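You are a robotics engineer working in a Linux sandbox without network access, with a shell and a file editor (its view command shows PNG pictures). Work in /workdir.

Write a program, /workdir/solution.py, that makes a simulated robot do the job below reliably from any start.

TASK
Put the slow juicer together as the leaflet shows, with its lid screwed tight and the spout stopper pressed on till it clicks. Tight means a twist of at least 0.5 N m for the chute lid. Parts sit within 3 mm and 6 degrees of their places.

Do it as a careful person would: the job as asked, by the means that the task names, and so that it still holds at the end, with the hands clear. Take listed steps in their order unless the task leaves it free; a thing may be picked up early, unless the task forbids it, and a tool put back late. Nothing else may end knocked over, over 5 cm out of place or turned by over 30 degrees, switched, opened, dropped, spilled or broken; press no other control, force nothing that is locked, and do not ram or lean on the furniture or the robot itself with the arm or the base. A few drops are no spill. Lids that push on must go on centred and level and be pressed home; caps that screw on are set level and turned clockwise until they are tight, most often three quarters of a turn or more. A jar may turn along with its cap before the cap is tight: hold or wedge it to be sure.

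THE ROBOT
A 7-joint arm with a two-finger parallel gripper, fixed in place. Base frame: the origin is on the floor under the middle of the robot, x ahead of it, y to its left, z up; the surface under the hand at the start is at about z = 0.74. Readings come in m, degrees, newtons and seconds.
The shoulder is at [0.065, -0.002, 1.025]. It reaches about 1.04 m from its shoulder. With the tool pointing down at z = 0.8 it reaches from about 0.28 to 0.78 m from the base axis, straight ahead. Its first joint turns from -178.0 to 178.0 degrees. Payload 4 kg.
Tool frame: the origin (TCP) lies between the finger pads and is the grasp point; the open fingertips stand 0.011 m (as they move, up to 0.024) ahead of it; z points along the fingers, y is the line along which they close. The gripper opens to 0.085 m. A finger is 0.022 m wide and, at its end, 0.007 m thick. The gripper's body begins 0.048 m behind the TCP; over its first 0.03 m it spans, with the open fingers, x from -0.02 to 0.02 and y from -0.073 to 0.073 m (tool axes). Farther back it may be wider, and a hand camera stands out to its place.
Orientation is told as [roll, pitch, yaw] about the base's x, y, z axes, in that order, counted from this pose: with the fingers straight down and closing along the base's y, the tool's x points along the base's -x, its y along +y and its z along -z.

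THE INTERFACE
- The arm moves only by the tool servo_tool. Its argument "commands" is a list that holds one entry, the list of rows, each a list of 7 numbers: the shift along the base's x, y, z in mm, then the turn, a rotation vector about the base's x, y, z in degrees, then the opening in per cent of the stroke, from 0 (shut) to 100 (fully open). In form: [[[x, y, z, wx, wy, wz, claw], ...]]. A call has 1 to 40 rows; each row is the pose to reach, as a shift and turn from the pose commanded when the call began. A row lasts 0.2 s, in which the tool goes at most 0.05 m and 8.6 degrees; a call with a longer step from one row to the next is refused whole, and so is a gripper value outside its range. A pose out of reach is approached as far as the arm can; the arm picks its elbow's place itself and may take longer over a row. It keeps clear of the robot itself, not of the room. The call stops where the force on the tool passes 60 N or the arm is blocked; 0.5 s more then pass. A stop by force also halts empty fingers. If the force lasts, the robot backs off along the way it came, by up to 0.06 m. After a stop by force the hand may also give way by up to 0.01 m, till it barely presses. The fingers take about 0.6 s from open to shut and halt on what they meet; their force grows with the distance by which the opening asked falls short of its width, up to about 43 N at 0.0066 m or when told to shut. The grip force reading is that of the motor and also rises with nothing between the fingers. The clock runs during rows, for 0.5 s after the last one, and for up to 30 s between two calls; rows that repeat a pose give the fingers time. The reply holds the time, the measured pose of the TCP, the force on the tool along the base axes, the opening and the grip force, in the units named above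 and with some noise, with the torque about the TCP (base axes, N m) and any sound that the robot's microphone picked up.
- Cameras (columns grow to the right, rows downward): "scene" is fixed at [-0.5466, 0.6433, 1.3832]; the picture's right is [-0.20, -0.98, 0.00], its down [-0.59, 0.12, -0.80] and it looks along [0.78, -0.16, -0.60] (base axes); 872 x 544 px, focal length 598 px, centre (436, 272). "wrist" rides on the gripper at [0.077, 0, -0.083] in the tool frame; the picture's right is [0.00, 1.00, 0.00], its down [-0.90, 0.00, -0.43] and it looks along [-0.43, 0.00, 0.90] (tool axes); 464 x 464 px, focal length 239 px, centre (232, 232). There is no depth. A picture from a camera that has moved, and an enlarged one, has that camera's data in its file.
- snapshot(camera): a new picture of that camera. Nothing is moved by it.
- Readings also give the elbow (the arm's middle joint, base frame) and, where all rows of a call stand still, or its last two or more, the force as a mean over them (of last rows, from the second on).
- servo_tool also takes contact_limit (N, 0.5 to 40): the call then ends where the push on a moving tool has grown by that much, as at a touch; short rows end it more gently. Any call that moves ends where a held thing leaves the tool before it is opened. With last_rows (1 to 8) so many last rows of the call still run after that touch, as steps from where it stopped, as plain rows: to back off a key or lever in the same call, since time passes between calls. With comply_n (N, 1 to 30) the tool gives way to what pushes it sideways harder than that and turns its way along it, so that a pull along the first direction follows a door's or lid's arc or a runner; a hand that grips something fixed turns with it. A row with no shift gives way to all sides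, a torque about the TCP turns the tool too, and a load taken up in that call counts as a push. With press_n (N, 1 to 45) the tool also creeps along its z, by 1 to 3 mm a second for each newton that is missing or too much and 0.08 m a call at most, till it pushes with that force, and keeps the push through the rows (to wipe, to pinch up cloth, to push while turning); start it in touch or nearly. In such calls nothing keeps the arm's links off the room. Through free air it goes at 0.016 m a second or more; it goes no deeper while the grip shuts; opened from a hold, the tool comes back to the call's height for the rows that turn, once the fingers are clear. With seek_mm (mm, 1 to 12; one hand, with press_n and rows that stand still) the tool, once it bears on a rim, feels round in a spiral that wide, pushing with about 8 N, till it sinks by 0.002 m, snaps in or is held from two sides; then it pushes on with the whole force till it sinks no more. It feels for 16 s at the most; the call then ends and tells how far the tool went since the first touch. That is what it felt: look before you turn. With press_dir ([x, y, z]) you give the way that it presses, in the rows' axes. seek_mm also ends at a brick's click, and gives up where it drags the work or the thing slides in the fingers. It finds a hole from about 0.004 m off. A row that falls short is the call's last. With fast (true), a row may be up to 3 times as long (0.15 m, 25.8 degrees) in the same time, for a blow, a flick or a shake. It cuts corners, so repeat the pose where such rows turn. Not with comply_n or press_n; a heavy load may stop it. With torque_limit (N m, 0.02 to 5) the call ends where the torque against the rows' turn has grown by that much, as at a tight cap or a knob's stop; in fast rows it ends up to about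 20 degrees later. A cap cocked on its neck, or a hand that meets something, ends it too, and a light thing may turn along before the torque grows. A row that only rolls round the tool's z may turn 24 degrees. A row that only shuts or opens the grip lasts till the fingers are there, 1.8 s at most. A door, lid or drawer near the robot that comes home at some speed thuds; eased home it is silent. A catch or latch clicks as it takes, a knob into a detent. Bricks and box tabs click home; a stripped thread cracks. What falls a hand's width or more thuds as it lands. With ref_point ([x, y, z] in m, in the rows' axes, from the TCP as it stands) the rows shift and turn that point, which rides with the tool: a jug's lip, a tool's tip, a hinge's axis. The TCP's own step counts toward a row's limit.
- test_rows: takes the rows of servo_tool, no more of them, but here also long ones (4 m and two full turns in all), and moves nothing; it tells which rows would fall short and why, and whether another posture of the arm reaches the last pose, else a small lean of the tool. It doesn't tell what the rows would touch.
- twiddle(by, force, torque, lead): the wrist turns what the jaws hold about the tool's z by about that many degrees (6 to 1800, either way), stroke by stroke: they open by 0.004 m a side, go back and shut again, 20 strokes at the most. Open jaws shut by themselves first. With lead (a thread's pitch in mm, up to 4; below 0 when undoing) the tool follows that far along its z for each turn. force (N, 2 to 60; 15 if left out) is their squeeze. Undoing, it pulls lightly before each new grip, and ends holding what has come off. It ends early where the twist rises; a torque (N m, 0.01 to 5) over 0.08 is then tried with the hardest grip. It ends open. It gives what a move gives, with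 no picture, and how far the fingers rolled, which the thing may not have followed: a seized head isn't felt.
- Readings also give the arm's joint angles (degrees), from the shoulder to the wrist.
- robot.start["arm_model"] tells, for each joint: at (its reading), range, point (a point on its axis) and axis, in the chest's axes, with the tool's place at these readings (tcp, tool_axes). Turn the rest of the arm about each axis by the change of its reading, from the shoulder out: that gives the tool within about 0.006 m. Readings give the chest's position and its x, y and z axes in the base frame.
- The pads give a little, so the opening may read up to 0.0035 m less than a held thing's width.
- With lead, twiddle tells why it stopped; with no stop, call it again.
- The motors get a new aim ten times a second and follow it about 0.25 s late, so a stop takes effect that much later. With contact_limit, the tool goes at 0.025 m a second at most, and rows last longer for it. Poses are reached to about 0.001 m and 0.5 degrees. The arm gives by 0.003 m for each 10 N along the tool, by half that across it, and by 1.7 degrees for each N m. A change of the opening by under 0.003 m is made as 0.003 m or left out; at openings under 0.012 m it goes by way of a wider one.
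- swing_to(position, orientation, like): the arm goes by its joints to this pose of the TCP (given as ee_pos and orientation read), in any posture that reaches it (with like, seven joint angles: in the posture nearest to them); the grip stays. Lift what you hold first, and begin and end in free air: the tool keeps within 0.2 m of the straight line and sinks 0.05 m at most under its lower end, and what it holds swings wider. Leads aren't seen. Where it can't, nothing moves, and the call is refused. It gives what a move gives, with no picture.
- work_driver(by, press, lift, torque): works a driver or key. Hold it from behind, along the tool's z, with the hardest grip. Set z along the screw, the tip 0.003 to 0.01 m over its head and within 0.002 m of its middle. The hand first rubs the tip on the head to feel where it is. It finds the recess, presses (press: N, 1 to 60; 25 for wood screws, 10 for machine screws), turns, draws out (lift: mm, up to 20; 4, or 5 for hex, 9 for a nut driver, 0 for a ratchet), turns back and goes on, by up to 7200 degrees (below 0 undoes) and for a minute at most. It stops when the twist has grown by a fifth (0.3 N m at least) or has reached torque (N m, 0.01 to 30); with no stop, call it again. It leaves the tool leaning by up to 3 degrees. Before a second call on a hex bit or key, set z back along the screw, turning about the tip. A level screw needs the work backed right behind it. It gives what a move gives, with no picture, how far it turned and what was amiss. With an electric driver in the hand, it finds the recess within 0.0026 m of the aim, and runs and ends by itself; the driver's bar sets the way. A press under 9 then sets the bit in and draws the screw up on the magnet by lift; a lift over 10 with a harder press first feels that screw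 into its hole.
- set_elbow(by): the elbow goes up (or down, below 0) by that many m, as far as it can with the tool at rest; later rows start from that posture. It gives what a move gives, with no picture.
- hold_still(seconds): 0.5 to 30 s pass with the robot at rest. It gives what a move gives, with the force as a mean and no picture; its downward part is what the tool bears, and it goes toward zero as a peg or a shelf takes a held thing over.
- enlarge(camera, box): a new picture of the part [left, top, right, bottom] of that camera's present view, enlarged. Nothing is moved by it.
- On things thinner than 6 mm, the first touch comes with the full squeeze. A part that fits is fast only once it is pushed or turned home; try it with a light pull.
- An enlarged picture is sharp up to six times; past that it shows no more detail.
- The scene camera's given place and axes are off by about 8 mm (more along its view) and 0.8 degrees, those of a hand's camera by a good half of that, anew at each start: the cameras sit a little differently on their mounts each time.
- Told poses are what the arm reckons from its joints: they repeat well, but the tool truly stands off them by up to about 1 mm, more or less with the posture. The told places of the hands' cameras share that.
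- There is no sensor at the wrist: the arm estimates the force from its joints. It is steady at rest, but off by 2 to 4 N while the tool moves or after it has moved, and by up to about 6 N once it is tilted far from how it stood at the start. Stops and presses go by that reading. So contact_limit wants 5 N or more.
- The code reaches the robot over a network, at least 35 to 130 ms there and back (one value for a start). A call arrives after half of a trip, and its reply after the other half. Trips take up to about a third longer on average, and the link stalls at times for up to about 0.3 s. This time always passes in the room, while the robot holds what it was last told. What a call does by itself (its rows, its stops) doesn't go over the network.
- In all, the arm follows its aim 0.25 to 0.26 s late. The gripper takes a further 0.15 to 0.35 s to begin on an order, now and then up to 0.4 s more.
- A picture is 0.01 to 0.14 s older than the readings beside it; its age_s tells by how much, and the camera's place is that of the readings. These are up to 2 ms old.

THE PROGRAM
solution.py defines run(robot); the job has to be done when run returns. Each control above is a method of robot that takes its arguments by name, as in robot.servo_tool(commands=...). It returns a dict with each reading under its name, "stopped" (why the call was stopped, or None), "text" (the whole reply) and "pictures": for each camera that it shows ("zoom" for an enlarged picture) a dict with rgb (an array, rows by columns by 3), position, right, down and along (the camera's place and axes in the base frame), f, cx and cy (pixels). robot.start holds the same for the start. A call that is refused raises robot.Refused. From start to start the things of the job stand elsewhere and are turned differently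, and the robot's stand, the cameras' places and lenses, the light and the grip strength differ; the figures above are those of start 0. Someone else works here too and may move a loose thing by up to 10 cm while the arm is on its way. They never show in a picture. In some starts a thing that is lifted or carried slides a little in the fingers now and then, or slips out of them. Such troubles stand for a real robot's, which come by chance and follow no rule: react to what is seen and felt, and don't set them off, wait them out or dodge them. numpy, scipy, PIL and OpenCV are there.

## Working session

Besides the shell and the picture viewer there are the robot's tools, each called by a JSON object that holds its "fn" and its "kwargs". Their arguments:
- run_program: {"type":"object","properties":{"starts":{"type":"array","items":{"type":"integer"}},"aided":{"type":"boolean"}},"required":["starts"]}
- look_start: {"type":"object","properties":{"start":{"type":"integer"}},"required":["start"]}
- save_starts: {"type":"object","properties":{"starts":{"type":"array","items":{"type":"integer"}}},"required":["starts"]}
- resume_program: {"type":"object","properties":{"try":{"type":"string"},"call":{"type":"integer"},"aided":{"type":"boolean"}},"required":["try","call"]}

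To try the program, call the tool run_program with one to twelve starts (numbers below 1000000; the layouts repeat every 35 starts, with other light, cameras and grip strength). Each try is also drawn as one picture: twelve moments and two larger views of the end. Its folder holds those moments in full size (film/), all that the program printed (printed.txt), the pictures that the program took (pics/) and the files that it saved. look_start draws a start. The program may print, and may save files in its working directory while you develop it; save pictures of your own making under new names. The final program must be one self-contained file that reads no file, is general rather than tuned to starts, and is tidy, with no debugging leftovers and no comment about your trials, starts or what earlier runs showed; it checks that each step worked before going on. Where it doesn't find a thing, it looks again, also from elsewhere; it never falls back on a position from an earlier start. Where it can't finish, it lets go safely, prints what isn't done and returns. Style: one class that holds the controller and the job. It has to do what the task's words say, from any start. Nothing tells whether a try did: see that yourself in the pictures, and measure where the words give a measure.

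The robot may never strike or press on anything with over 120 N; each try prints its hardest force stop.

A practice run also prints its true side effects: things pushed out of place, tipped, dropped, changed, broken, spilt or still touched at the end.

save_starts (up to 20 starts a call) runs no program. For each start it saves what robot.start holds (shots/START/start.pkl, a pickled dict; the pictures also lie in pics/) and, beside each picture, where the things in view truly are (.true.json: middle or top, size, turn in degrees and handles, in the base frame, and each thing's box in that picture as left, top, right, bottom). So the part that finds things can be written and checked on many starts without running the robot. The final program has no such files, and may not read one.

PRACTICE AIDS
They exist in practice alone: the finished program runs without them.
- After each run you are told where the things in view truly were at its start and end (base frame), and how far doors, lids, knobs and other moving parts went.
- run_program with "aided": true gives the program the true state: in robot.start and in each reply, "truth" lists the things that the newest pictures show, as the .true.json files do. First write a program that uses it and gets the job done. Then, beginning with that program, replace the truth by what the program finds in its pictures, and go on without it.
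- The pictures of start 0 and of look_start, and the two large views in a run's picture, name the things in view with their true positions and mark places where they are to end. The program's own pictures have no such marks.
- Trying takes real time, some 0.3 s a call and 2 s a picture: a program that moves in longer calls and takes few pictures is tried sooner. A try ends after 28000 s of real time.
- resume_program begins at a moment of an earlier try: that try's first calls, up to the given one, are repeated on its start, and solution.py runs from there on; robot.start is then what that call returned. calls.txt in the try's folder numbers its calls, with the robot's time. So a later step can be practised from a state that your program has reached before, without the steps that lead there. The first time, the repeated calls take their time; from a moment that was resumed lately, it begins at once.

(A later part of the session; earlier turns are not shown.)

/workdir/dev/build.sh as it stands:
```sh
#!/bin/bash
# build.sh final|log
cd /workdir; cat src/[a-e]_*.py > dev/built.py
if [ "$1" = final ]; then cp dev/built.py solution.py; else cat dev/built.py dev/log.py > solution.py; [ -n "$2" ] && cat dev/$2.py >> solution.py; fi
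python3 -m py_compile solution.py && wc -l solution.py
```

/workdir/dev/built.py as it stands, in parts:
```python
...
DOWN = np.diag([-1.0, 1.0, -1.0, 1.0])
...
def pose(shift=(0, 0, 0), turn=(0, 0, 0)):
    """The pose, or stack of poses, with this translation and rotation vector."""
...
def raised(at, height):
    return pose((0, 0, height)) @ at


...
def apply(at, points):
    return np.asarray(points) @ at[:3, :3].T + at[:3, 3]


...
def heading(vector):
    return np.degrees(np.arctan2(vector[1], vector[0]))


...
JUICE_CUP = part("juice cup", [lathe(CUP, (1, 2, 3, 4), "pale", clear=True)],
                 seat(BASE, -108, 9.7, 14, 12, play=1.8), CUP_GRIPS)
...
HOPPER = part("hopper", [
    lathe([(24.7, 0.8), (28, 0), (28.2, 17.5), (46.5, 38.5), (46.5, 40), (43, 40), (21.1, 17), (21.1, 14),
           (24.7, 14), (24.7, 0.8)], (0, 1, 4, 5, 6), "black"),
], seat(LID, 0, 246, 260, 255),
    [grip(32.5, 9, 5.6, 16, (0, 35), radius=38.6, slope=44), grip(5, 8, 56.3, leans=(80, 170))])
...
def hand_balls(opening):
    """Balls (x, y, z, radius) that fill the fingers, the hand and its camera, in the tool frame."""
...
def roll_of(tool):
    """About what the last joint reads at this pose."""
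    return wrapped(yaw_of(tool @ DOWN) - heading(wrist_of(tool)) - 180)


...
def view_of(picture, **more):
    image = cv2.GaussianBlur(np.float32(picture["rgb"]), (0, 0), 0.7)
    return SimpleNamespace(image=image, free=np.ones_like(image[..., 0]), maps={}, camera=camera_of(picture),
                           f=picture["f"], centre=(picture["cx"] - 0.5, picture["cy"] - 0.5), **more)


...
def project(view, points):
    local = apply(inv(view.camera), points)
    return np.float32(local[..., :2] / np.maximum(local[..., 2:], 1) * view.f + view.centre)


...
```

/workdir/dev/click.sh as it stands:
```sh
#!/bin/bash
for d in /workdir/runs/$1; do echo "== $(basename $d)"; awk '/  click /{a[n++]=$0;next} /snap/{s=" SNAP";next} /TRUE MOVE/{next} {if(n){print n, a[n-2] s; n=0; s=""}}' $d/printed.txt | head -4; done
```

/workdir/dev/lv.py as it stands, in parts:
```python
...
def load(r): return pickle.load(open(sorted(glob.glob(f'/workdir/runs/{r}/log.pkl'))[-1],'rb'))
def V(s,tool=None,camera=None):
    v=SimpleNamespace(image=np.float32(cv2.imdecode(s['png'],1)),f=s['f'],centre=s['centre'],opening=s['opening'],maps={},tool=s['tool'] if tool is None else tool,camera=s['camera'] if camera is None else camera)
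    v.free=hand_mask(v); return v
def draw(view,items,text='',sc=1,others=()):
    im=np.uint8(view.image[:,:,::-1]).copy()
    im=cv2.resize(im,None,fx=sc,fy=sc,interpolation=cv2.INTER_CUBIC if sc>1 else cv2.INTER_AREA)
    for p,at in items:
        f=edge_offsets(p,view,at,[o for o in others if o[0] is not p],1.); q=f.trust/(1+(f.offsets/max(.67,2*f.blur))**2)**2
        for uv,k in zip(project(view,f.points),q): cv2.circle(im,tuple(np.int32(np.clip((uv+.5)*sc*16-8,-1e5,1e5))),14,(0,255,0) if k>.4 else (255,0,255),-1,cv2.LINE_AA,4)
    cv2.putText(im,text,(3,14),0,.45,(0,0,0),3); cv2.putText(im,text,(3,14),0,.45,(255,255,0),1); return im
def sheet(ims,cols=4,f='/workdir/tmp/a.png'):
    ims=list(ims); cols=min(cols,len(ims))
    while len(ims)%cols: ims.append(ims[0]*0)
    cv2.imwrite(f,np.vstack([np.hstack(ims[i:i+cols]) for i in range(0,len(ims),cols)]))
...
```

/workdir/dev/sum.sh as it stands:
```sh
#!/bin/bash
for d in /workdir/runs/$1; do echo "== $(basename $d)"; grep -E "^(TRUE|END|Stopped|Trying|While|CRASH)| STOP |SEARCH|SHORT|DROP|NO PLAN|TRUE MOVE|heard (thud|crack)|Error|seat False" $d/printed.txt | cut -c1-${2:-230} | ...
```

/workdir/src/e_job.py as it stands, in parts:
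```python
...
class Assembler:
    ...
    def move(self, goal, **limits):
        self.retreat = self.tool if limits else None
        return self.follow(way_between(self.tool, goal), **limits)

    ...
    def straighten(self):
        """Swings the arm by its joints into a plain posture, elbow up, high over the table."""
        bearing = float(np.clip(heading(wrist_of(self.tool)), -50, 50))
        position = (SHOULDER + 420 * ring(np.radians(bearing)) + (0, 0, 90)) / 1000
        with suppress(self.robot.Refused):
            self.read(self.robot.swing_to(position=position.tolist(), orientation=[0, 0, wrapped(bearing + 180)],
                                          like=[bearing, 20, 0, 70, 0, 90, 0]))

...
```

```bash
cd /workdir; dev/sum.sh '042_*' 240 16; dev/click.sh '042_*' | grep -v ==
```

```text
== 042_start152
DROPS {'hopper': 15.544190391516139, 'pulp cup': 22.045170951736964}
  DROP pulp cup from [419.2 438.1 894.6] w 0.0 ([0.662, 0.63, 0.77], 89, array([112.4, 310.1,  30.1]))
Trying again: the pulp cup slipped.
  SEARCH pulp cup [418.1 438.1 815.6] 122.9
  plan pulp cup cost 40.8 z20 lean 70 tool 44/60 roll -62/-17 seat False tilt 10 0.5s
   SHORT [ -0.7 -40.4   0.3] [ -6.7   7.5 -46.5] [74.7, 76.0, -97.4, 38.0, -88.7, -99.5, 175.4] strain 0.2 stretch 690 roll 66
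Trying again: the arm fell short.
   SHORT [ -0.3 -41.2  -0.4] [ -6.7   7.5 -46.5] [74.4, 76.0, -97.4, 38.6, -88.7, -99.4, 175.1] strain 0.2 stretch 690 roll 66
Trying again: the arm fell short.
   SHORT [ -0.5 -41.3   0.5] [ -6.7   7.5 -46. ] [74.4, 75.9, -97.4, 38.5, -88.8, -99.5, 175.7] strain 0.2 stretch 690 roll 66
Trying again: the arm fell short.
   SHORT [ -0.5 -41.3   0.3] [ -6.7   7.5 -46. ] [74.4, 76.0, -97.4, 38.5, -88.8, -99.5, 175.7] strain 0.2 stretch 690 roll 66
Trying again: the arm fell short.
   SHORT [  1.2 -41.5  -0.9] [ -6.4   7.1 -45.5] [74.0, 76.0, -97.3, 39.5, -88.6, -99.2, 175.7] strain 0.2 stretch 690 roll 66
Trying again: the arm fell short.
   SHORT [  2.4 -42.1   0.5] [ -6.1   7.6 -45.4] [73.3, 76.0, -97.5, 40.5, -88.8, -98.9, 175.3] strain 0.2 stretch 690 roll 66
== 042_start153
DROPS {'auger': 25.568204489681726, 'hopper': 24.847123915855963}
   TRUE MOVE feed hopper [ 8. 55.  0.] 0 0.0
Trying again: the hopper has moved.
  DROP auger from [ 345.3  523.6 1005.7] w 0.0 ([0.345, 0.524, 0.902], 0, array([  0.7,   0.5, 162. ]))
Trying again: the auger slipped.
  NO PLAN auger
Stopped: the auger lies where the hand cannot take it. Not fitted: auger, chute lid, hopper, pusher
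TRUE cup 0.9/0/0 cup 0.7/0/0 siev 1.0/0/0 bowl 0.9/0/0 stop 1.3/0/0 seal 1.1/0/0 cage 1.3/0/0 bask 1.9/0/0 auge 0.6/0/0 lid 288.7/-176/0 hopp 563.6/-242/0 push 704.1/-202/0 | BAD chute lid hopper pusher
END 495.6 133 107
== 042_start154
DROPS {'pulp cup': 23.68891582684722, 'hopper': 20.10530578421525}
  DROP pulp cup from [398.2 530.1 839.1] w 62.4 ([0.4, 0.533, 0.792], 0, array([109.8,  -0.1,  52. ]))
Trying again: the pulp cup slipped.
  DROP hopper from [ 287.2  442.6 1051.5] w 4.4 ([0.34, 0.446, 1.011], 11, array([  4.1,  -3.6, 271. ]))
Trying again: the hopper slipped.
TRUE cup 1.9/0/0 cup 1.2/0/0 siev 1.0/0/0 bowl 1.1/0/0 stop 0.7/0/0 seal 0.9/0/0 cage 1.8/0/0 bask 2.9/0/0 auge 0.4/0/0 lid 0.9/0/0 hopp 1.4/0/0 push 1.4/0/1 | OK
END 662.2 174 126
== 042_start155
DROPS {'shaft seal': 4.305144375492485, 'foam sieve': 24.143789489038088}
Trying again: the juice cup has moved.
  DROP foam sieve from [551.3   4.8 868.3] w 0.0 ([0.551, 0.005, 0.831], 0, array([-108.1,   -0. ,   91. ]))
Trying again: the foam sieve slipped.
  DROP shaft seal from [343.1 343.4 954.1] w 0.0 ([0.337, 0.343, 0.75], 0, array([ 180.9, -276.6,   10. ]))
Trying again: the shaft seal slipped.
TRUE cup 2.9/0/0 cup 0.7/0/0 siev 1.0/0/0 bowl 0.9/0/0 stop 1.3/0/0 seal 0.5/0/0 cage 0.8/0/0 bask 0.5/0/0 auge 1.2/0/0 lid 1.4/0/0 hopp 1.0/0/0 push 0.0/0/0 | OK
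END 674.5 171 149
== 042_start156
DROPS {'pusher': 43.68678242149982, 'foam sieve': 19.865672483488737}
  DROP foam sieve from [590.7  35.8 887.1] w 0.0 ([0.59, 0.035, 0.831], 0, array([-108.2,    1.1,   91. ]))
Trying again: the foam sieve slipped.
TRUE cup 1.8/0/0 cup 1.6/0/0 siev 1.4/0/0 bowl 1.4/0/0 stop 1.5/0/0 seal 0.7/0/0 cage 1.7/0/0 bask 1.2/0/0 auge 1.3/0/0 lid 1.7/0/0 hopp 1.0/0/0 push 1.0/0/1 | OK
END 623.7 159 125
== 042_start157
DROPS {'bowl': 31.05113103908833, 'chute lid': 36.443298511032815}
Trying again: the pulp cup has moved.
  SEARCH pulp cup [-33.6 753.1 743.8] 93.6
TRUE cup 0.8/0/0 cup 0.2/0/0 siev 0.0/0/0 bowl 0.9/0/0 stop 1.3/0/0 seal 1.2/0/0 cage 1.3/0/0 bask 2.1/0/0 auge 0.5/0/0 lid 0.6/0/0 hopp 0.0/0/0 push 0.0/0/0 | OK
END 638.2 180 136
== 042_start158
DROPS {'auger': 39.203051811355195, 'bowl': 16.662905291687945}
   SHORT [2.6 7.  5. ] [ 0.9 -0.2  0.4] [63.4, 59.4, -10.7, 44.1, 9.6, 71.4, -3.1] strain 0.0 stretch 679 roll 1
Trying again: the arm fell short.
  SEARCH juice cup [328.3 635.  765.9] 128.8
  plan juice cup cost 59.9 z20 lean 105 tool 16/60 roll 55/37 seat False tilt 45 0.7s
   TRUE MOVE feed hopper [ 5. -2.  8.] 19 -1.0
   TRUE MOVE feed hopper [ 6. -1. -9.] 0 12.0
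      2   NO PLAN juice cup
  plan juice cup cost 52.4 z20 lean 85 tool 40/60 roll 5/7 seat False tilt 25 0.4s
  NO PLAN pulp cup
      4   NO PLAN juice cup
Stopped: the juice cup lies where the hand cannot take it. Not fitted: juice cup, pulp cup, foam sieve, bowl, spout stopper, shaft seal, wiper cage, strainer basket, auger, chute lid, hopper, pusher
TRUE cup 401.3/-14/78 cup 456.4/-6/0 siev 217.6/-75/0 bowl 335.1/-111/0 stop 175.1/-145/0 seal 351.6/-116/0 cage 712.7/-116/0 bask 249.5/-116/0 auge 345.2/-128/0 lid 581.6/-176/0 hopp 498.4/-242/0 push 637.3/-202/0 | BAD juice cup pulp cup 
END 233.3 62 92
== 042_start159
DROPS {'foam sieve': 34.39095094077885, 'juice cup': 34.77542199519496}
   heard thud 67.1
  DROP juice cup from [560.5  64.4 857.3] w 0.0 ([0.562, 0.066, 0.792], 0, array([-108.3,   -2.6,   52.1]))
Trying again: the juice cup slipped.
TRUE cup 0.3/0/0 cup 1.4/0/0 siev 0.0/0/0 bowl 0.9/0/0 stop 0.6/0/0 seal 1.5/0/0 cage 1.1/0/0 bask 1.7/0/0 auge 1.1/0/0 lid 0.3/0/0 hopp 1.0/0/0 push 1.0/-1/1 | OK
END 587.4 155 122
== 042_start177
DROPS {'shaft seal': 14.286864651374064, 'auger': 21.41488947243162}
   heard thud 283.8
  DROP shaft seal from [369.1 514.5 987.5] w 0.0 ([0.166, 0.615, 0.759], 90, array([-246.9,  -94.7,   18.9]))
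Trying again: the shaft seal slipped.
  SEARCH shaft seal [369.1 514.6 960.8] 300.3
  NO PLAN shaft seal
  plan hopper cost 25.0 z32.5 lean 44 tool 44/44 roll 2/1 seat False tilt 0 0.6s
   TRUE MOVE feed hopper [ 1. -1. 15.] 3 0.0
   TRUE MOVE feed hopper [-36.  82.  21.] 3 0.0
   TRUE MOVE feed hopper [  1.  -2. -19.] 0 0.0
   TRUE MOVE feed hopper [  0.   2. -15.] 0 0.0
  plan shaft seal cost 32.8 z8.8 lean 30 tool 60/30 roll 15/73 seat False tilt 0 0.2s
  DROP auger from [ 401.2  494.5 1025.2] w 0.0 ([0.391, 0.506, 0.913], 32, array([-15.3,  -0.6, 173.1]))
Trying again: the auger slipped.
  SEARCH auger [400.9 494.5 951.1] 597.9
TRUE cup 0.5/0/0 cup 0.8/0/0 siev 1.0/0/0 bowl 0.2/0/0 stop 1.5/0/0 seal 0.8/0/0 cage 0.8/0/0 bask 1.7/0/0 auge 1.5/0/0 lid 0.8/0/0 hopp 1.0/0/0 push 0.0/0/0 | OK
== 042_start178
DROPS {'shaft seal': 20.357115369140455, 'strainer basket': 12.536800755239653}
  DROP shaft seal from [334.7 516.8 947.4] w 0.0 ([0.335, 0.518, 0.895], 11, array([ -0.6,  -0.5, 155. ]))
Trying again: the shaft seal slipped.
   heard thud 406.2
  DROP strainer basket from [ 291.3  515.7 1034.2] w 0.0 ([0.462, 0.501, 0.78], 70, array([-103.1,   76.4,   40. ]))
Trying again: the strainer basket slipped.
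  SEARCH strainer basket [334.9 517.7 955. ] 421.9
   STOP stopped in row 4: the held thing left the tool; the commanded pose is now the measured one 521.7 [456.6 198.1 958. ] [15.0, 24.0, -16.1, 94.0, 7.2, 62.9, -4.2]
Trying again: the auger slipped.
TRUE cup 2.4/0/0 cup 1.2/0/0 siev 0.0/0/0 bowl 1.7/0/0 stop 1.6/0/0 seal 0.7/0/0 cage 2.1/0/0 bask 2.1/0/0 auge 1.0/0/0 lid 1.4/0/0 hopp 0.0/0/0 push 1.0/0/1 | OK
END 726.7 182 175
== 042_start182
DROPS {'strainer basket': 7.0949414015355625, 'foam sieve': 6.703917840457435}
   heard thud 150.0
  DROP foam sieve from [180.4 619.4 928.9] w 0.0 ([-0.01, 0.594, 0.765], 161, array([ 143.7, -272.8,   25. ]))
Trying again: the foam sieve slipped.
  SEARCH foam sieve [180.7 619.5 900.9] 182.5
  plan foam sieve cost 60.3 z17 lean 115 tool 46/60 roll 80/-2 seat False tilt 55 0.9s
   heard thud 556.1
  DROP strainer basket from [ 460.9  343.3 1040.8] w 0.0 ([0.483, 0.29, 0.777], 0, array([ 97.3, 304.5,  37.1]))
Trying again: the strainer basket slipped.
  SEARCH strainer basket [437.5 379.6 961.3] 573.5
TRUE cup 1.9/0/0 cup 1.3/0/0 siev 1.0/0/0 bowl 0.9/0/0 stop 1.2/0/0 seal 1.2/0/0 cage 0.6/0/0 bask 1.3/0/0 auge 0.6/0/0 lid 0.9/0/0 hopp 1.0/0/0 push 1.0/0/1 | OK
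END 817.3 200 187
== 042_start184
DROPS {'strainer basket': 24.823580449635994, 'pusher': 9.990285836221144}
   STOP stopped in row 1: the held thing left the tool; the commanded pose is now the measured one 353.1 [609.7 226.2 860.1] [24.2, 47.9, 3.5, 68.0, -2.5, 64.3, -1.5]
Trying again: the wiper cage slipped.
  DROP strainer basket from [ 315.2  528.7 1014. ] w 0.0 ([0.357, 0.541, 0.893], 0, array([ -1.7,  -0. , 153. ]))
Trying again: the strainer basket slipped.
  SEARCH strainer basket [356.5 538.8 935.2] 475.0
   heard thud 687.0
  DROP pusher from [ 509.3  271.  1158.3] w 0.0 ([0.386, 0.31, 0.768], 84, array([193.5, 126.8,  28.1]))
Trying again: the pusher slipped.
  SEARCH pusher [ 510.7  270.6 1055.9] 704.3
TRUE cup 2.0/0/0 cup 1.1/0/0 siev 1.0/0/0 bowl 0.9/0/0 stop 1.2/0/0 seal 0.9/0/0 cage 0.8/0/0 bask 1.5/0/0 auge 0.9/0/0 lid 0.9/0/0 hopp 1.4/0/0 push 0.0/0/0 | OK
END 795.4 186 198
9      click [-86.9   4.6  39.2] F [-15.2 -12.   24.2] [0, 1, 0] SNAP
7      click [-87.3   4.   38.3] F [-12.6  -7.2  24. ] [2, 1, 0] SNAP
7      click [-87.9   1.3  40.6] F [-8.5 -6.7 18.2] [0, 2, 0] SNAP
8      click [-87.6   3.5  40.4] F [-9.6 -9.  17.8] [1, 2, 0] SNAP
8      click [-87.2   3.4  38.2] F [-12.3 -10.8  20.4] [0, 0, 0] SNAP
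9      click [-87.8   2.4  40. ] F [-13.2  -9.   25.2] [0, 2, 0] SNAP
8      click [-87.7   2.8  39.7] F [ -9.1 -10.3  19.1] [0, 0, 0] SNAP
6      click [-87.    3.6  39.8] F [-7.4 -4.5 12.3] [0, 1, 0] SNAP
12      click [-86.1   3.4  36.8] F [-12.4  -8.5  24.6] [0, 2, 0] SNAP
14      click [-84.7   5.2  37.2] F [-11.4  -9.5  26.6] [0, 1, 0] SNAP
```

```bash
cd /workdir; grep -v '^\s*$' runs/042_start158/printed.txt | sed -n 14,60p | cut -c1-170; sed -n 38,62p runs/042_start158/calls.txt | tr '\n' ';'; echo; sed -n '/^AUGER/,$p' runs/042_start153/printed.txt | grep -v '^\s*$' | cut -c1-170
```

```text
    #11 c30 spot foam sieve q0.74 s1.0 e[ 1.  -0.4 -0.4] t0/0
    #12 c31 spot bowl q0.58 s1.0 e[ 2.4 -0.9 -0.3] t0/0 y-0
    #13 c32 spot hopper q0.75 s1.0 e[ 1.1 -1.   0.1] t0/0
    #14 c33 spot pulp cup q0.82 s1.0 e[ 0.5 -0.1  1. ] t0/0
    #15 c34 spot juice cup q0.69 s1.0 e[ 1.  -0.3  1.3] t0/0
  plan juice cup cost 5.0 z75 lean 20 tool 20/20 roll 2/5 seat True tilt 0 0.1s
    #16 c36 pick juice cup q0.66 s1.0 e[0.8 0.1 0.8] t0/0
    #17 c39 pick juice cup q0.65 s1.0 e[ 1.  -0.3  0.9] t0/0
    #18 c42 pick juice cup q0.66 s1.0 e[ 0.8 -0.1  0.9] t0/0
    p32 watch_base q0.67 s1.0 [-0.1 -0.6 -0.2]
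    #19 c49 measure_load juice cup q0.77 s0.9 e[ 0.2 -0.   0.5] t0/0
    #20 c51 measure_load juice cup q0.76 s0.9 e[-0.2 -0.4  0.5] t0/0
  lowered juice cup 1.2 F[-0.1 -1.7  3.9]
    #21 c59 inspect juice cup q0.72 s1.0 e[ 0.6 -0.3  0.3] t0/0
  seated juice cup False [-1.8  0.2  0.1] t0.1 
  plan juice cup cost 1.3 z75 lean 5 tool 5/5 roll 1/1 seat True tilt 0 0.1s
    #22 c61 pick juice cup q0.79 s1.0 e[ 0.4 -0.5  0.9] t0/0
    #23 c64 pick juice cup q0.77 s1.0 e[ 0.6 -0.4  1.1] t0/0
    #24 c67 pick juice cup q0.78 s1.0 e[ 0.4 -0.3  0.9] t0/0
    p43 watch_base q0.65 s1.0 [-0.1 -0.2 -0.5]
   SHORT [2.6 7.  5. ] [ 0.9 -0.2  0.4] [63.4, 59.4, -10.7, 44.1, 9.6, 71.4, -3.1] strain 0.0 stretch 679 roll 1
Trying again: the arm fell short.
    #25 c82 inspect juice cup q0.20 s1.0 e[-77.2 -48.7  52.5] t5/89
    #26 c82 inspect juice cup q0.23 s1.0 e[-108.7  -22.9   42.8] t140/89
  SEARCH juice cup [328.3 635.  765.9] 128.8
    #27 c90 inspect juice cup q0.55 s1.0 e[ 0.8 -0.2 -0.4] t89/89
    #28 c90 inspect juice cup q0.55 s1.0 e[ 0.8 -0.2 -0.4] t89/89
  plan juice cup cost 59.9 z20 lean 105 tool 16/60 roll 55/37 seat False tilt 45 0.7s
    #29 c92 pick juice cup q0.56 s1.0 e[ 0.7 -0.3 -0.5] t89/89
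    #30 c95 pick juice cup q0.55 s1.0 e[ 0.7 -0.   0.1] t89/89
    #31 c98 pick juice cup q0.55 s1.0 e[ 0.7 -0.2  0.5] t89/89
    #32 c103 measure_load juice cup q0.48 s0.9 e[ 0.6  0.4 -0.7] t45/45
    #33 c105 measure_load juice cup q0.47 s0.9 e[ 0.2  0.3 -0.1] t45/44
   TRUE MOVE feed hopper [ 5. -2.  8.] 19 -1.0
  lowered juice cup 13.4 F[-4.1  0.1  1.9]
   TRUE MOVE feed hopper [ 6. -1. -9.] 0 12.0
    #34 c113 inspect juice cup q0.21 s1.0 e[ 11.9 -13.7  36.2] t50/78
    #35 c113 inspect juice cup q0.53 s1.0 e[ 0.5  0.4 -0.1] t78/78
    #36 c117 inspect juice cup q0.48 s1.0 e[ 0.1  0.5 -0.9] t78/78
    #37 c117 inspect juice cup q0.48 s1.0 e[ 0.1  0.5 -0.9] t78/78
  NO PLAN juice cup
  NO PLAN juice cup
  plan juice cup cost 52.4 z20 lean 85 tool 40/60 roll 5/7 seat False tilt 25 0.4s
  NO PLAN pulp cup
  NO PLAN juice cup
  NO PLAN juice cup
  NO PLAN juice cup
38 54.0 s servo_tool;39 54.1 s enlarge;40 54.7 s snapshot;41 57.5 s servo_tool;42 57.6 s enlarge;43 58.2 s snapshot;44 61.9 s servo_tool;45 62.8 s servo_tool;46 67.8 s servo_tool;47 68.0 s enlarge;48 71.0 s servo_tool;49 71.1 s enlarge;50 73.6 s servo_tool;51 73.7 s enlarge;52 76.1 s servo_tool;53 77.3 s servo_tool;54 79.1 s servo_tool;55 79.9 s servo_tool;56 83.0 s servo_tool;57 83.1 s enlarge;58 87.8 s servo_tool;59 88.0 s enlarge;60 94.1 s servo_tool;61 94.2 s enlarge;62 94.8 s snapshot;
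AUGER 438.7
  plan auger cost 0.0 z56.5 lean 0 tool 0/0 roll -1/2 seat True tilt 0 0.1s
    #72 c267 pick auger q0.69 s1.0 e[-0.1  0.2  0.1] t0/0
    #73 c270 pick auger q0.71 s1.0 e[-0.3  0.3  0.1] t0/0
    #74 c273 pick auger q0.68 s0.9 e[-0.2  0.2  0.1] t0/0
    #75 c278 measure_load auger q0.59 s0.5 e[-0.   0.4 -0.2] t0/0
    #76 c280 measure_load auger q0.61 s0.5 e[-0.7  0.6 -0.1] t0/0
  DROP auger from [ 345.3  523.6 1005.7] w 0.0 ([0.345, 0.524, 0.902], 0, array([  0.7,   0.5, 162. ]))
Trying again: the auger slipped.
    #77 c291 inspect auger q0.32 s1.0 e[ 5.5  1.1 51.3] t11/0
    #78 c291 inspect auger q0.44 s1.0 e[-1.7  2.7 36.6] t160/0
    #79 c295 inspect auger q0.45 s1.0 e[-1.8  4.3 30.9] t152/0
    #80 c295 inspect auger q0.64 s1.0 e[0.2 0.  8.9] t168/0
  seated auger False [0.9 0.5 8.9] t167.7 
  NO PLAN auger
Stopped: the auger lies where the hand cannot take it. Not fitted: auger, chute lid, hopper, pusher
TRUE cup 0.9/0/0 cup 0.7/0/0 siev 1.0/0/0 bowl 0.9/0/0 stop 1.3/0/0 seal 1.1/0/0 cage 1.3/0/0 bask 1.9/0/0 auge 0.6/0/0 lid 288.7/-176/0 hopp 563.6/-242/0 push 704.1/-202
END 495.6 133 107
```

View /workdir/runs/042_start158/film.png

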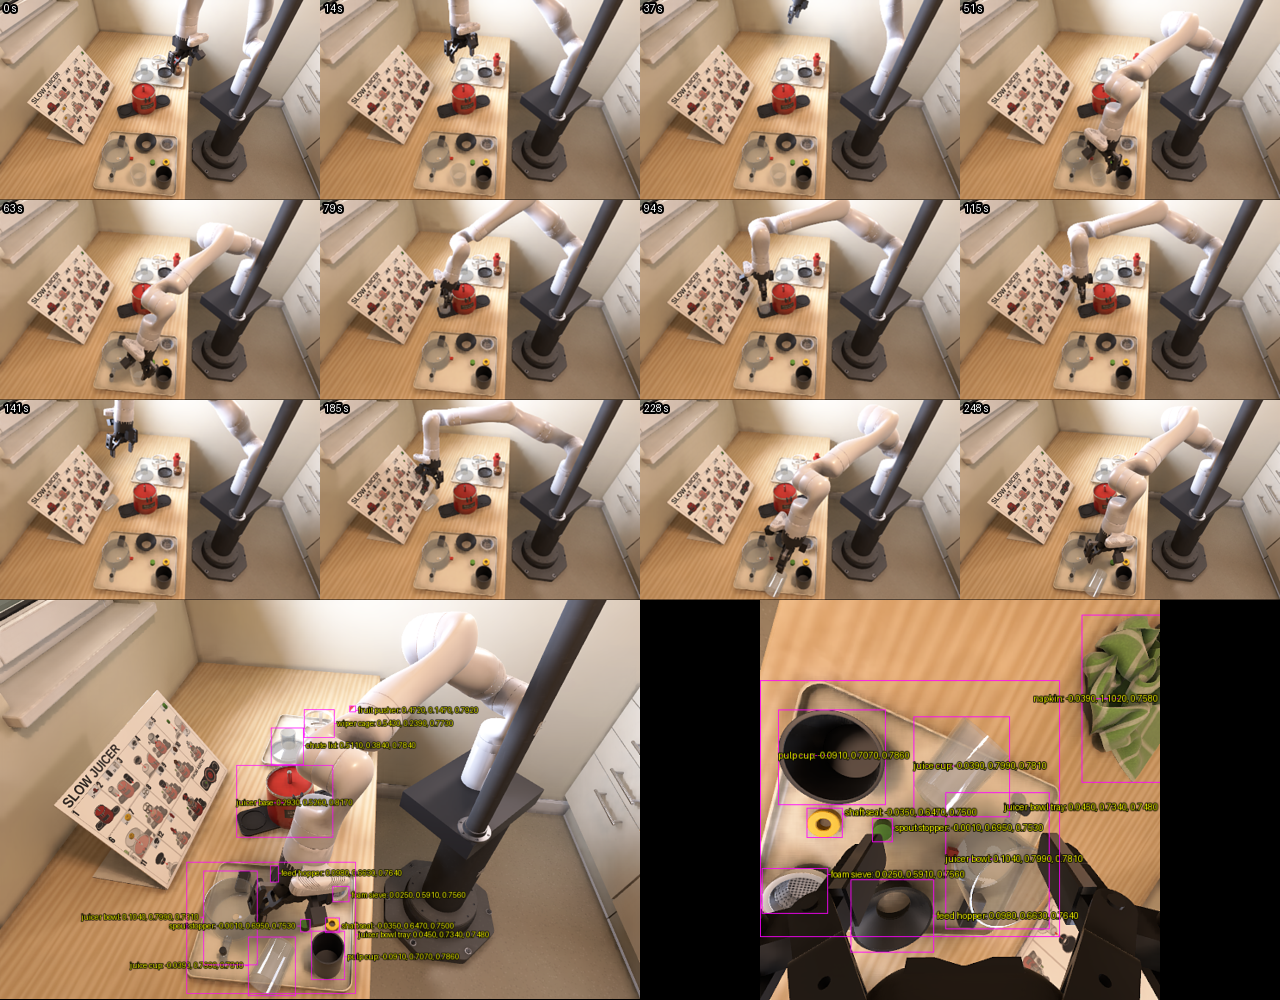

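```bash
cd /workdir; sed -n 66,80p runs/042_start158/calls.txt | tr '\n' ';'; dev/py - <<'E'
from lv import *
S,F,m=load('042_start158')
for i in range(40,46): print(i,S[i]['who'],S[i]['tool'][:3,3],S[i]['opening'],S[i]['truth']['juice cup'],S[i]['truth']['juicer base']['centre'])
a=cv2.imread(glob.glob('runs/042_start158/film/07*')[0]); print(a.shape)
h,w=a.shape[:2]; a=cv2.resize(a[int(h*.1):int(h*.75),int(w*.2):int(w*.2+h*.65)],(464,464))
sheet([draw(V(S[42]),[]),draw(V(S[43]),[]),a,draw(V(S[44]),[])])
E
```

```text
66 99.2 s servo_tool;67 99.3 s enlarge;68 100.1 s snapshot;69 102.5 s servo_tool;70 104.2 s servo_tool;71 108.1 s servo_tool;72 108.2 s enlarge;73 110.8 s servo_tool;74 113.4 s hold_still;75 115.5 s servo_tool;76 116.9 s servo_tool;77 118.5 s servo_tool;78 120.1 s servo_tool;79 123.9 s servo_tool;80 124.0 s enlarge;40 ['pick', 'watch_neighbours'] [327.78 633.08 867.98] 85.1 {'name': 'juice cup', 'centre': [0.329, 0.637, 0.792], 'size': [0.063, 0.063, 0.085], 'yaw': -69.0, 'tilt': 0, 'foot_top_z': [0.75, 0.835]} [0.295, 0.532, 0.817]
41 ['pick', 'close_up'] [329.52 636.75 827.96] 85.1 {'name': 'juice cup', 'centre': [0.329, 0.637, 0.792], 'size': [0.063, 0.063, 0.085], 'yaw': -69.0, 'tilt': 0, 'foot_top_z': [0.75, 0.835]} [0.295, 0.532, 0.817]
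42 ['pick', 'watch_neighbours'] [329.54 636.79 828.72] 85.1 {'name': 'juice cup', 'centre': [0.329, 0.637, 0.792], 'size': [0.063, 0.063, 0.085], 'yaw': -69.0, 'tilt': 0, 'foot_top_z': [0.75, 0.835]} [0.295, 0.532, 0.817]
43 ['watch_base', 'close_up'] [ 307.3  551.4 1125.8] 60.900000000000006 {'name': 'juice cup', 'centre': [0.307, 0.551, 1.09], 'size': [0.063, 0.063, 0.085], 'yaw': -71.0, 'tilt': 0, 'foot_top_z': [1.047, 1.132]} [0.295, 0.532, 0.817]
44 ['inspect', 'close_up'] [327.75 620.59 941.93] 85.1 {'name': 'juice cup', 'centre': [0.411, 0.68, 0.77], 'size': [0.063, 0.063, 0.085], 'yaw': 26.0, 'tilt': 89, 'foot_top_z': [0.732, 0.808]} [0.293, 0.526, 0.817]
45 ['inspect', 'close_up'] [318.93 623.49 940.97] 85.1 {'name': 'juice cup', 'centre': [0.411, 0.68, 0.77], 'size': [0.063, 0.063, 0.085], 'yaw': 26.0, 'tilt': 89, 'foot_top_z': [0.732, 0.808]} [0.293, 0.526, 0.817]
(400, 640, 3)
```

View /workdir/tmp/a.png

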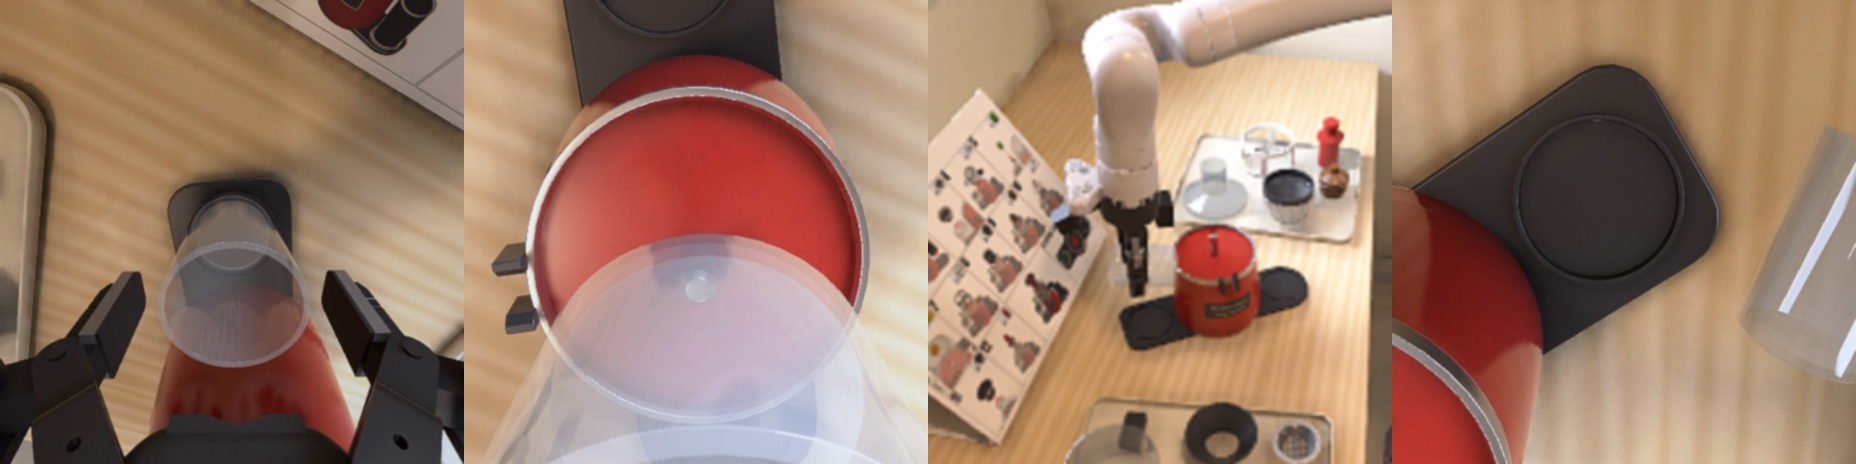

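```bash
cd /workdir; dev/py - <<'E'
from lv import *
S,F,m=load('042_start158')
n=F[33]['views'][0][0]; s=S[n]; T=s['tool']; print(T, s['opening'])
b=hand_balls(s['opening']); tr=cKDTree(apply(s['at']['hopper'],HOPPER.skin))
for dz in (0,-10,-20):
    c=apply(raised(T,dz),b[:,:3]); g=tr.query(c)[0]-b[:,3]; i=g.argmin(); print(dz,b[i],g[i], apply(inv(raised(T,dz)),tr.data[tr.query(c[i])[1]]))
print((T@F[33]['at'])[:3,3], apply(T@F[33]['at'],JUICE_CUP.skin)[:,2].min())
E
dev/py dev/lv.py 042_start153 77 78 79 80; grep -v '^\s*$' runs/042_start152/printed.txt | sed -n '/SEARCH/,$p' | head -22 | cut -c1-170; grep -B7 -A8 "cage slipped" runs/042_start184/printed.txt | cut -c1-150
```

```text
[[ -0.25   0.86  -0.44 -13.23]
 [  0.42   0.51   0.75 759.99]
 [  0.87   0.    -0.49 801.41]
 [  0.     0.     0.     1.  ]] 59.2
0 [   0.    0. -115.   44.] 30.363092965733543 [-65.41   4.32 -79.89]
-10 [   0.    0. -115.   44.] 20.389095519760332 [-56.72   4.36 -84.84]
-20 [   0.    0. -115.   44.] 10.424641921424808 [-48.03   4.4  -89.78]
[ -7.6  751.55 784.46] 764.7360533432899
  SEARCH pulp cup [418.1 438.1 815.6] 122.9
    #27 c84 spot pulp cup q0.26 s1.0 e[-390.6 -434.5   17.4] t0/89
    #28 c85 spot pulp cup q0.24 s1.0 e[-363.1 -407.7   16.7] t0/89
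    #29 c88 spot pulp cup q0.22 s1.0 e[-457.7 -339.9   16.2] t0/89
    #30 c92 inspect pulp cup q0.66 s1.0 e[ 0.6  0.1 -1.2] t89/89
    #31 c92 inspect pulp cup q0.66 s1.0 e[ 0.6  0.1 -1.2] t89/89
  plan pulp cup cost 40.8 z20 lean 70 tool 44/60 roll -62/-17 seat False tilt 10 0.5s
    #32 c94 pick pulp cup q0.60 s1.0 e[-0.1  0.2 -1.7] t89/89
    #33 c97 pick pulp cup q0.63 s1.0 e[ 0.1 -0.1 -0.9] t89/89
    #34 c100 pick pulp cup q0.68 s1.0 e[ 0.2 -0.3 -0.1] t89/89
    #35 c105 measure_load pulp cup q0.77 s0.9 e[0.3 0.6 0.3] t12/12
    #36 c107 measure_load pulp cup q0.76 s0.9 e[0.3 0.2 0.2] t10/10
  lowered pulp cup -1.1 F[ 0.2 -1.8  5.8]
   SHORT [ -0.7 -40.4   0.3] [ -6.7   7.5 -46.5] [74.7, 76.0, -97.4, 38.0, -88.7, -99.5, 175.4] strain 0.2 stretch 690 roll 66
Trying again: the arm fell short.
   SHORT [ -0.3 -41.2  -0.4] [ -6.7   7.5 -46.5] [74.4, 76.0, -97.4, 38.6, -88.7, -99.4, 175.1] strain 0.2 stretch 690 roll 66
Trying again: the arm fell short.
   SHORT [ -0.5 -41.3   0.5] [ -6.7   7.5 -46. ] [74.4, 75.9, -97.4, 38.5, -88.8, -99.5, 175.7] strain 0.2 stretch 690 roll 66
Trying again: the arm fell short.
   SHORT [ -0.5 -41.3   0.3] [ -6.7   7.5 -46. ] [74.4, 76.0, -97.4, 38.5, -88.8, -99.5, 175.7] strain 0.2 stretch 690 roll 66
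Trying again: the arm fell short.
   SHORT [  1.2 -41.5  -0.9] [ -6.4   7.1 -45.5] [74.0, 76.0, -97.3, 39.5, -88.6, -99.2, 175.7] strain 0.2 stretch 690 roll 66
WIPER CAGE 325.2
    #55 c210 inspect bowl q0.56 s0.9 e[-0.8 -1.5 -0.3] t0/0 y1
  plan wiper cage cost 1.5 z55.5 lean 0 tool 0/0 roll -3/-14 seat True tilt 0 0.2s
    #56 c212 pick wiper cage q0.76 s0.9 e[ 0.2 -0.5 -0.1] t0/0
    #57 c215 pick wiper cage q0.74 s0.8 e[ 0.4 -0.6  0.1] t0/0
    #58 c218 pick wiper cage q0.70 s0.8 e[ 0.6 -0.6  0.3] t0/0
   STOP stopped in row 1: the held thing left the tool; the commanded pose is now the measured one 353.1 [609.7 226.2 860.1] [24.2, 47.9, 3.5, 68.0, -
Trying again: the wiper cage slipped.
    #59 c229 inspect wiper cage q0.31 s1.0 e[ 0.4 -0.9 48.5] t1/0
    #60 c229 inspect wiper cage q0.73 s1.0 e[-0.2 -0.3 -0.3] t0/0
    #61 c233 inspect wiper cage q0.69 s1.0 e[-0.2 -0.4 -0.3] t0/0
  plan wiper cage cost 1.5 z55.5 lean 0 tool 0/0 roll -1/40 seat True tilt 0 0.2s
    #62 c235 pick wiper cage q0.74 s0.9 e[ 0.1 -0.8 -0. ] t0/0
    #63 c238 pick wiper cage q0.74 s0.8 e[-0.1 -0.7 -0.1] t0/0
    #64 c241 pick wiper cage q0.71 s0.7 e[-0.1 -0.7  0.1] t0/0
    #65 c246 measure_load wiper cage q0.70 s0.7 e[-0.  -0.6 -0.3] t1/1
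```

View /workdir/tmp/a.png

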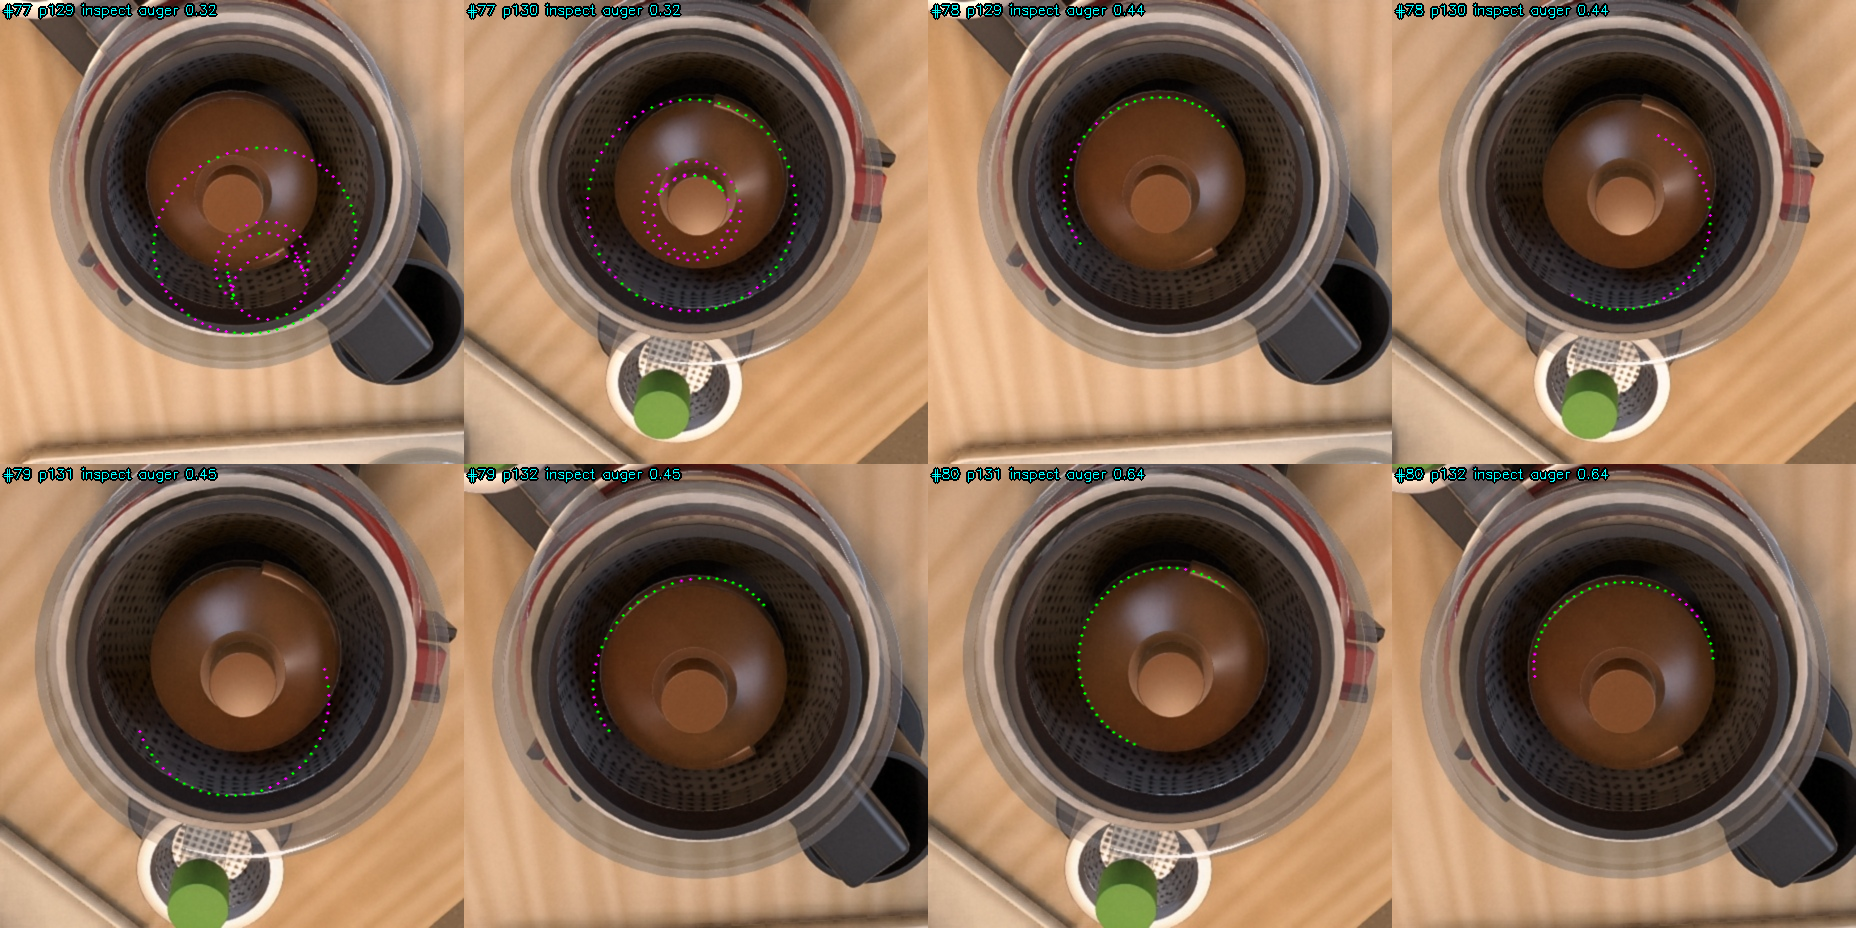

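```bash
cd /workdir; cat > dev/x3.py <<'E'
_run=run
def job(j):
    cam=view_of(j.robot.start['pictures']['scene']); j.straighten(); out=[]
    for a in (90,0):
        p=j.tool[:3,3].copy(); p[2]=1000; h=heading(p-cam.camera[:3,3])
        T=min((pose(p,(0,0,h+a+k))@DOWN for k in (0,180)),key=lambda T:abs(roll_of(T)))
        j.move(T); u,v=project(cam,apply(j.tool,(0,0,-120))); r=int(cam.f*200/norm(p-cam.camera[:3,3]))
        z=view_of(j.robot.enlarge(camera='scene',box=[int(u-r),max(0,int(v-r)),int(u+r),int(v+r)])['pictures']['zoom']); out.append((z,j.tool))
    pickle.dump(out,open('hand.pkl','wb'))
def run(robot): _run(robot,job)
E
dev/build.sh log x3
cat > dev/t2.py <<'E'
from lv import *
ims=[]
for z,T in pickle.load(open(glob.glob('/workdir/runs/043_*/hand.pkl')[0],'rb')):
    sc=800/z.image.shape[0]; im=cv2.resize(np.uint8(255*(z.image[:,:,::-1]/255)**.7),None,fx=sc,fy=sc,interpolation=cv2.INTER_CUBIC)
    for *c,r in hand_balls(85):
        w=apply(T,c); cv2.circle(im,tuple(np.int32(project(z,w)*sc)),int(sc*z.f*r/apply(inv(z.camera),w)[2]),(0,255,0),1,cv2.LINE_AA)
    if not ims:
      for x in range(-100,101,20):
        for b in range(-60,-241,-20): cv2.circle(im,tuple(np.int32(project(z,apply(T,(x,0,b)))*sc)),3 if x==0 or b==-100 else 1,(0,0,255),-1)
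    ims.append(im); print(apply(inv(T),z.camera[:3,3]))
cv2.imwrite('/workdir/tmp/a.png',np.hstack(ims))
E
```

```text
1388 solution.py
```

{"fn": "run_program", "kwargs": {"starts": [158], "aided": true}}

```text
start 158: the program ran to its end; ended at 11 s after 7 calls; force stops 0; side effects: none; picture: runs/043_start158/film.png
truly, at the start (base frame, m): juicer base middle [0.295, 0.532, 0.817], turned -107.0 degrees; juice cup middle [-0.024, 0.777, 0.786], turned -43.0 degrees; pulp cup middle [-0.091, 0.707, 0.786], turned -43.0 degrees; foam sieve middle [0.025, 0.591, 0.756], turned -43.0 degrees; juicer bowl middle [0.104, 0.799, 0.781], turned -43.0 degrees; shaft seal middle [-0.035, 0.647, 0.75], turned -43.0 degrees; wiper cage middle [0.543, 0.239, 0.773], turned -47.0 degrees; strainer basket middle [0.404, 0.301, 0.777], turned -47.0 degrees; pressing auger middle [0.401, 0.197, 0.774], turned -47.0 degrees; feed hopper middle [0.085, 0.667, 0.764], turned -43.0 degrees; fruit pusher middle [0.472, 0.147, 0.792], turned -47.0 degrees; spout stopper middle [-0.001, 0.695, 0.753], turned -43.0 degrees; chute lid middle [0.511, 0.384, 0.784], turned -47.0 degrees; juicer bowl tray middle [0.045, 0.734, 0.748], turned -43.0 degrees
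truly, at the end (base frame, m): juicer base middle [0.295, 0.532, 0.817], turned -107.0 degrees; juice cup middle [-0.024, 0.777, 0.786], turned -43.0 degrees; pulp cup middle [-0.091, 0.707, 0.786], turned -43.0 degrees; foam sieve middle [0.025, 0.591, 0.756], turned -43.0 degrees; juicer bowl middle [0.104, 0.799, 0.781], turned -43.0 degrees; shaft seal middle [-0.035, 0.647, 0.75], turned -43.0 degrees; wiper cage middle [0.543, 0.239, 0.773], turned -47.0 degrees; strainer basket middle [0.404, 0.301, 0.777], turned -47.0 degrees; pressing auger middle [0.401, 0.197, 0.774], turned -47.0 degrees; feed hopper middle [0.085, 0.667, 0.764], turned -43.0 degrees; fruit pusher middle [0.472, 0.147, 0.792], turned -47.0 degrees; spout stopper middle [-0.001, 0.695, 0.753], turned -43.0 degrees; chute lid middle [0.511, 0.384, 0.784], turned -47.0 degrees; juicer tray middle [0.484, 0.281, 0.748], turned -47.0 degrees
```

```bash
cd /workdir; head -c 600 runs/043_*/printed.txt; dev/py dev/t2.py
```

```text
TRUE cup 380.1/-6/0 cup 452.5/-6/0 siev 192.3/-75/0 bowl 331.3/-111/0 stop 175.1/-145/0 seal 351.5/-116/0 cage 712.7/-116/0 bask 254.1/-116/0 auge 350.2/-128/0 lid 581.6/-176/0 hopp 511.4/-242/0 push 648.2/-202/0 | BAD juice cup pulp cup foam sieve bowl spout stopper shaft seal wiper cage strainer basket auger chute lid hopper pusher
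END 10.2 0 0



                                                                                                                                                                                                                                                        [  -1.37 -862.94 -533.31]
[ 863.9    -1.55 -529.49]
```

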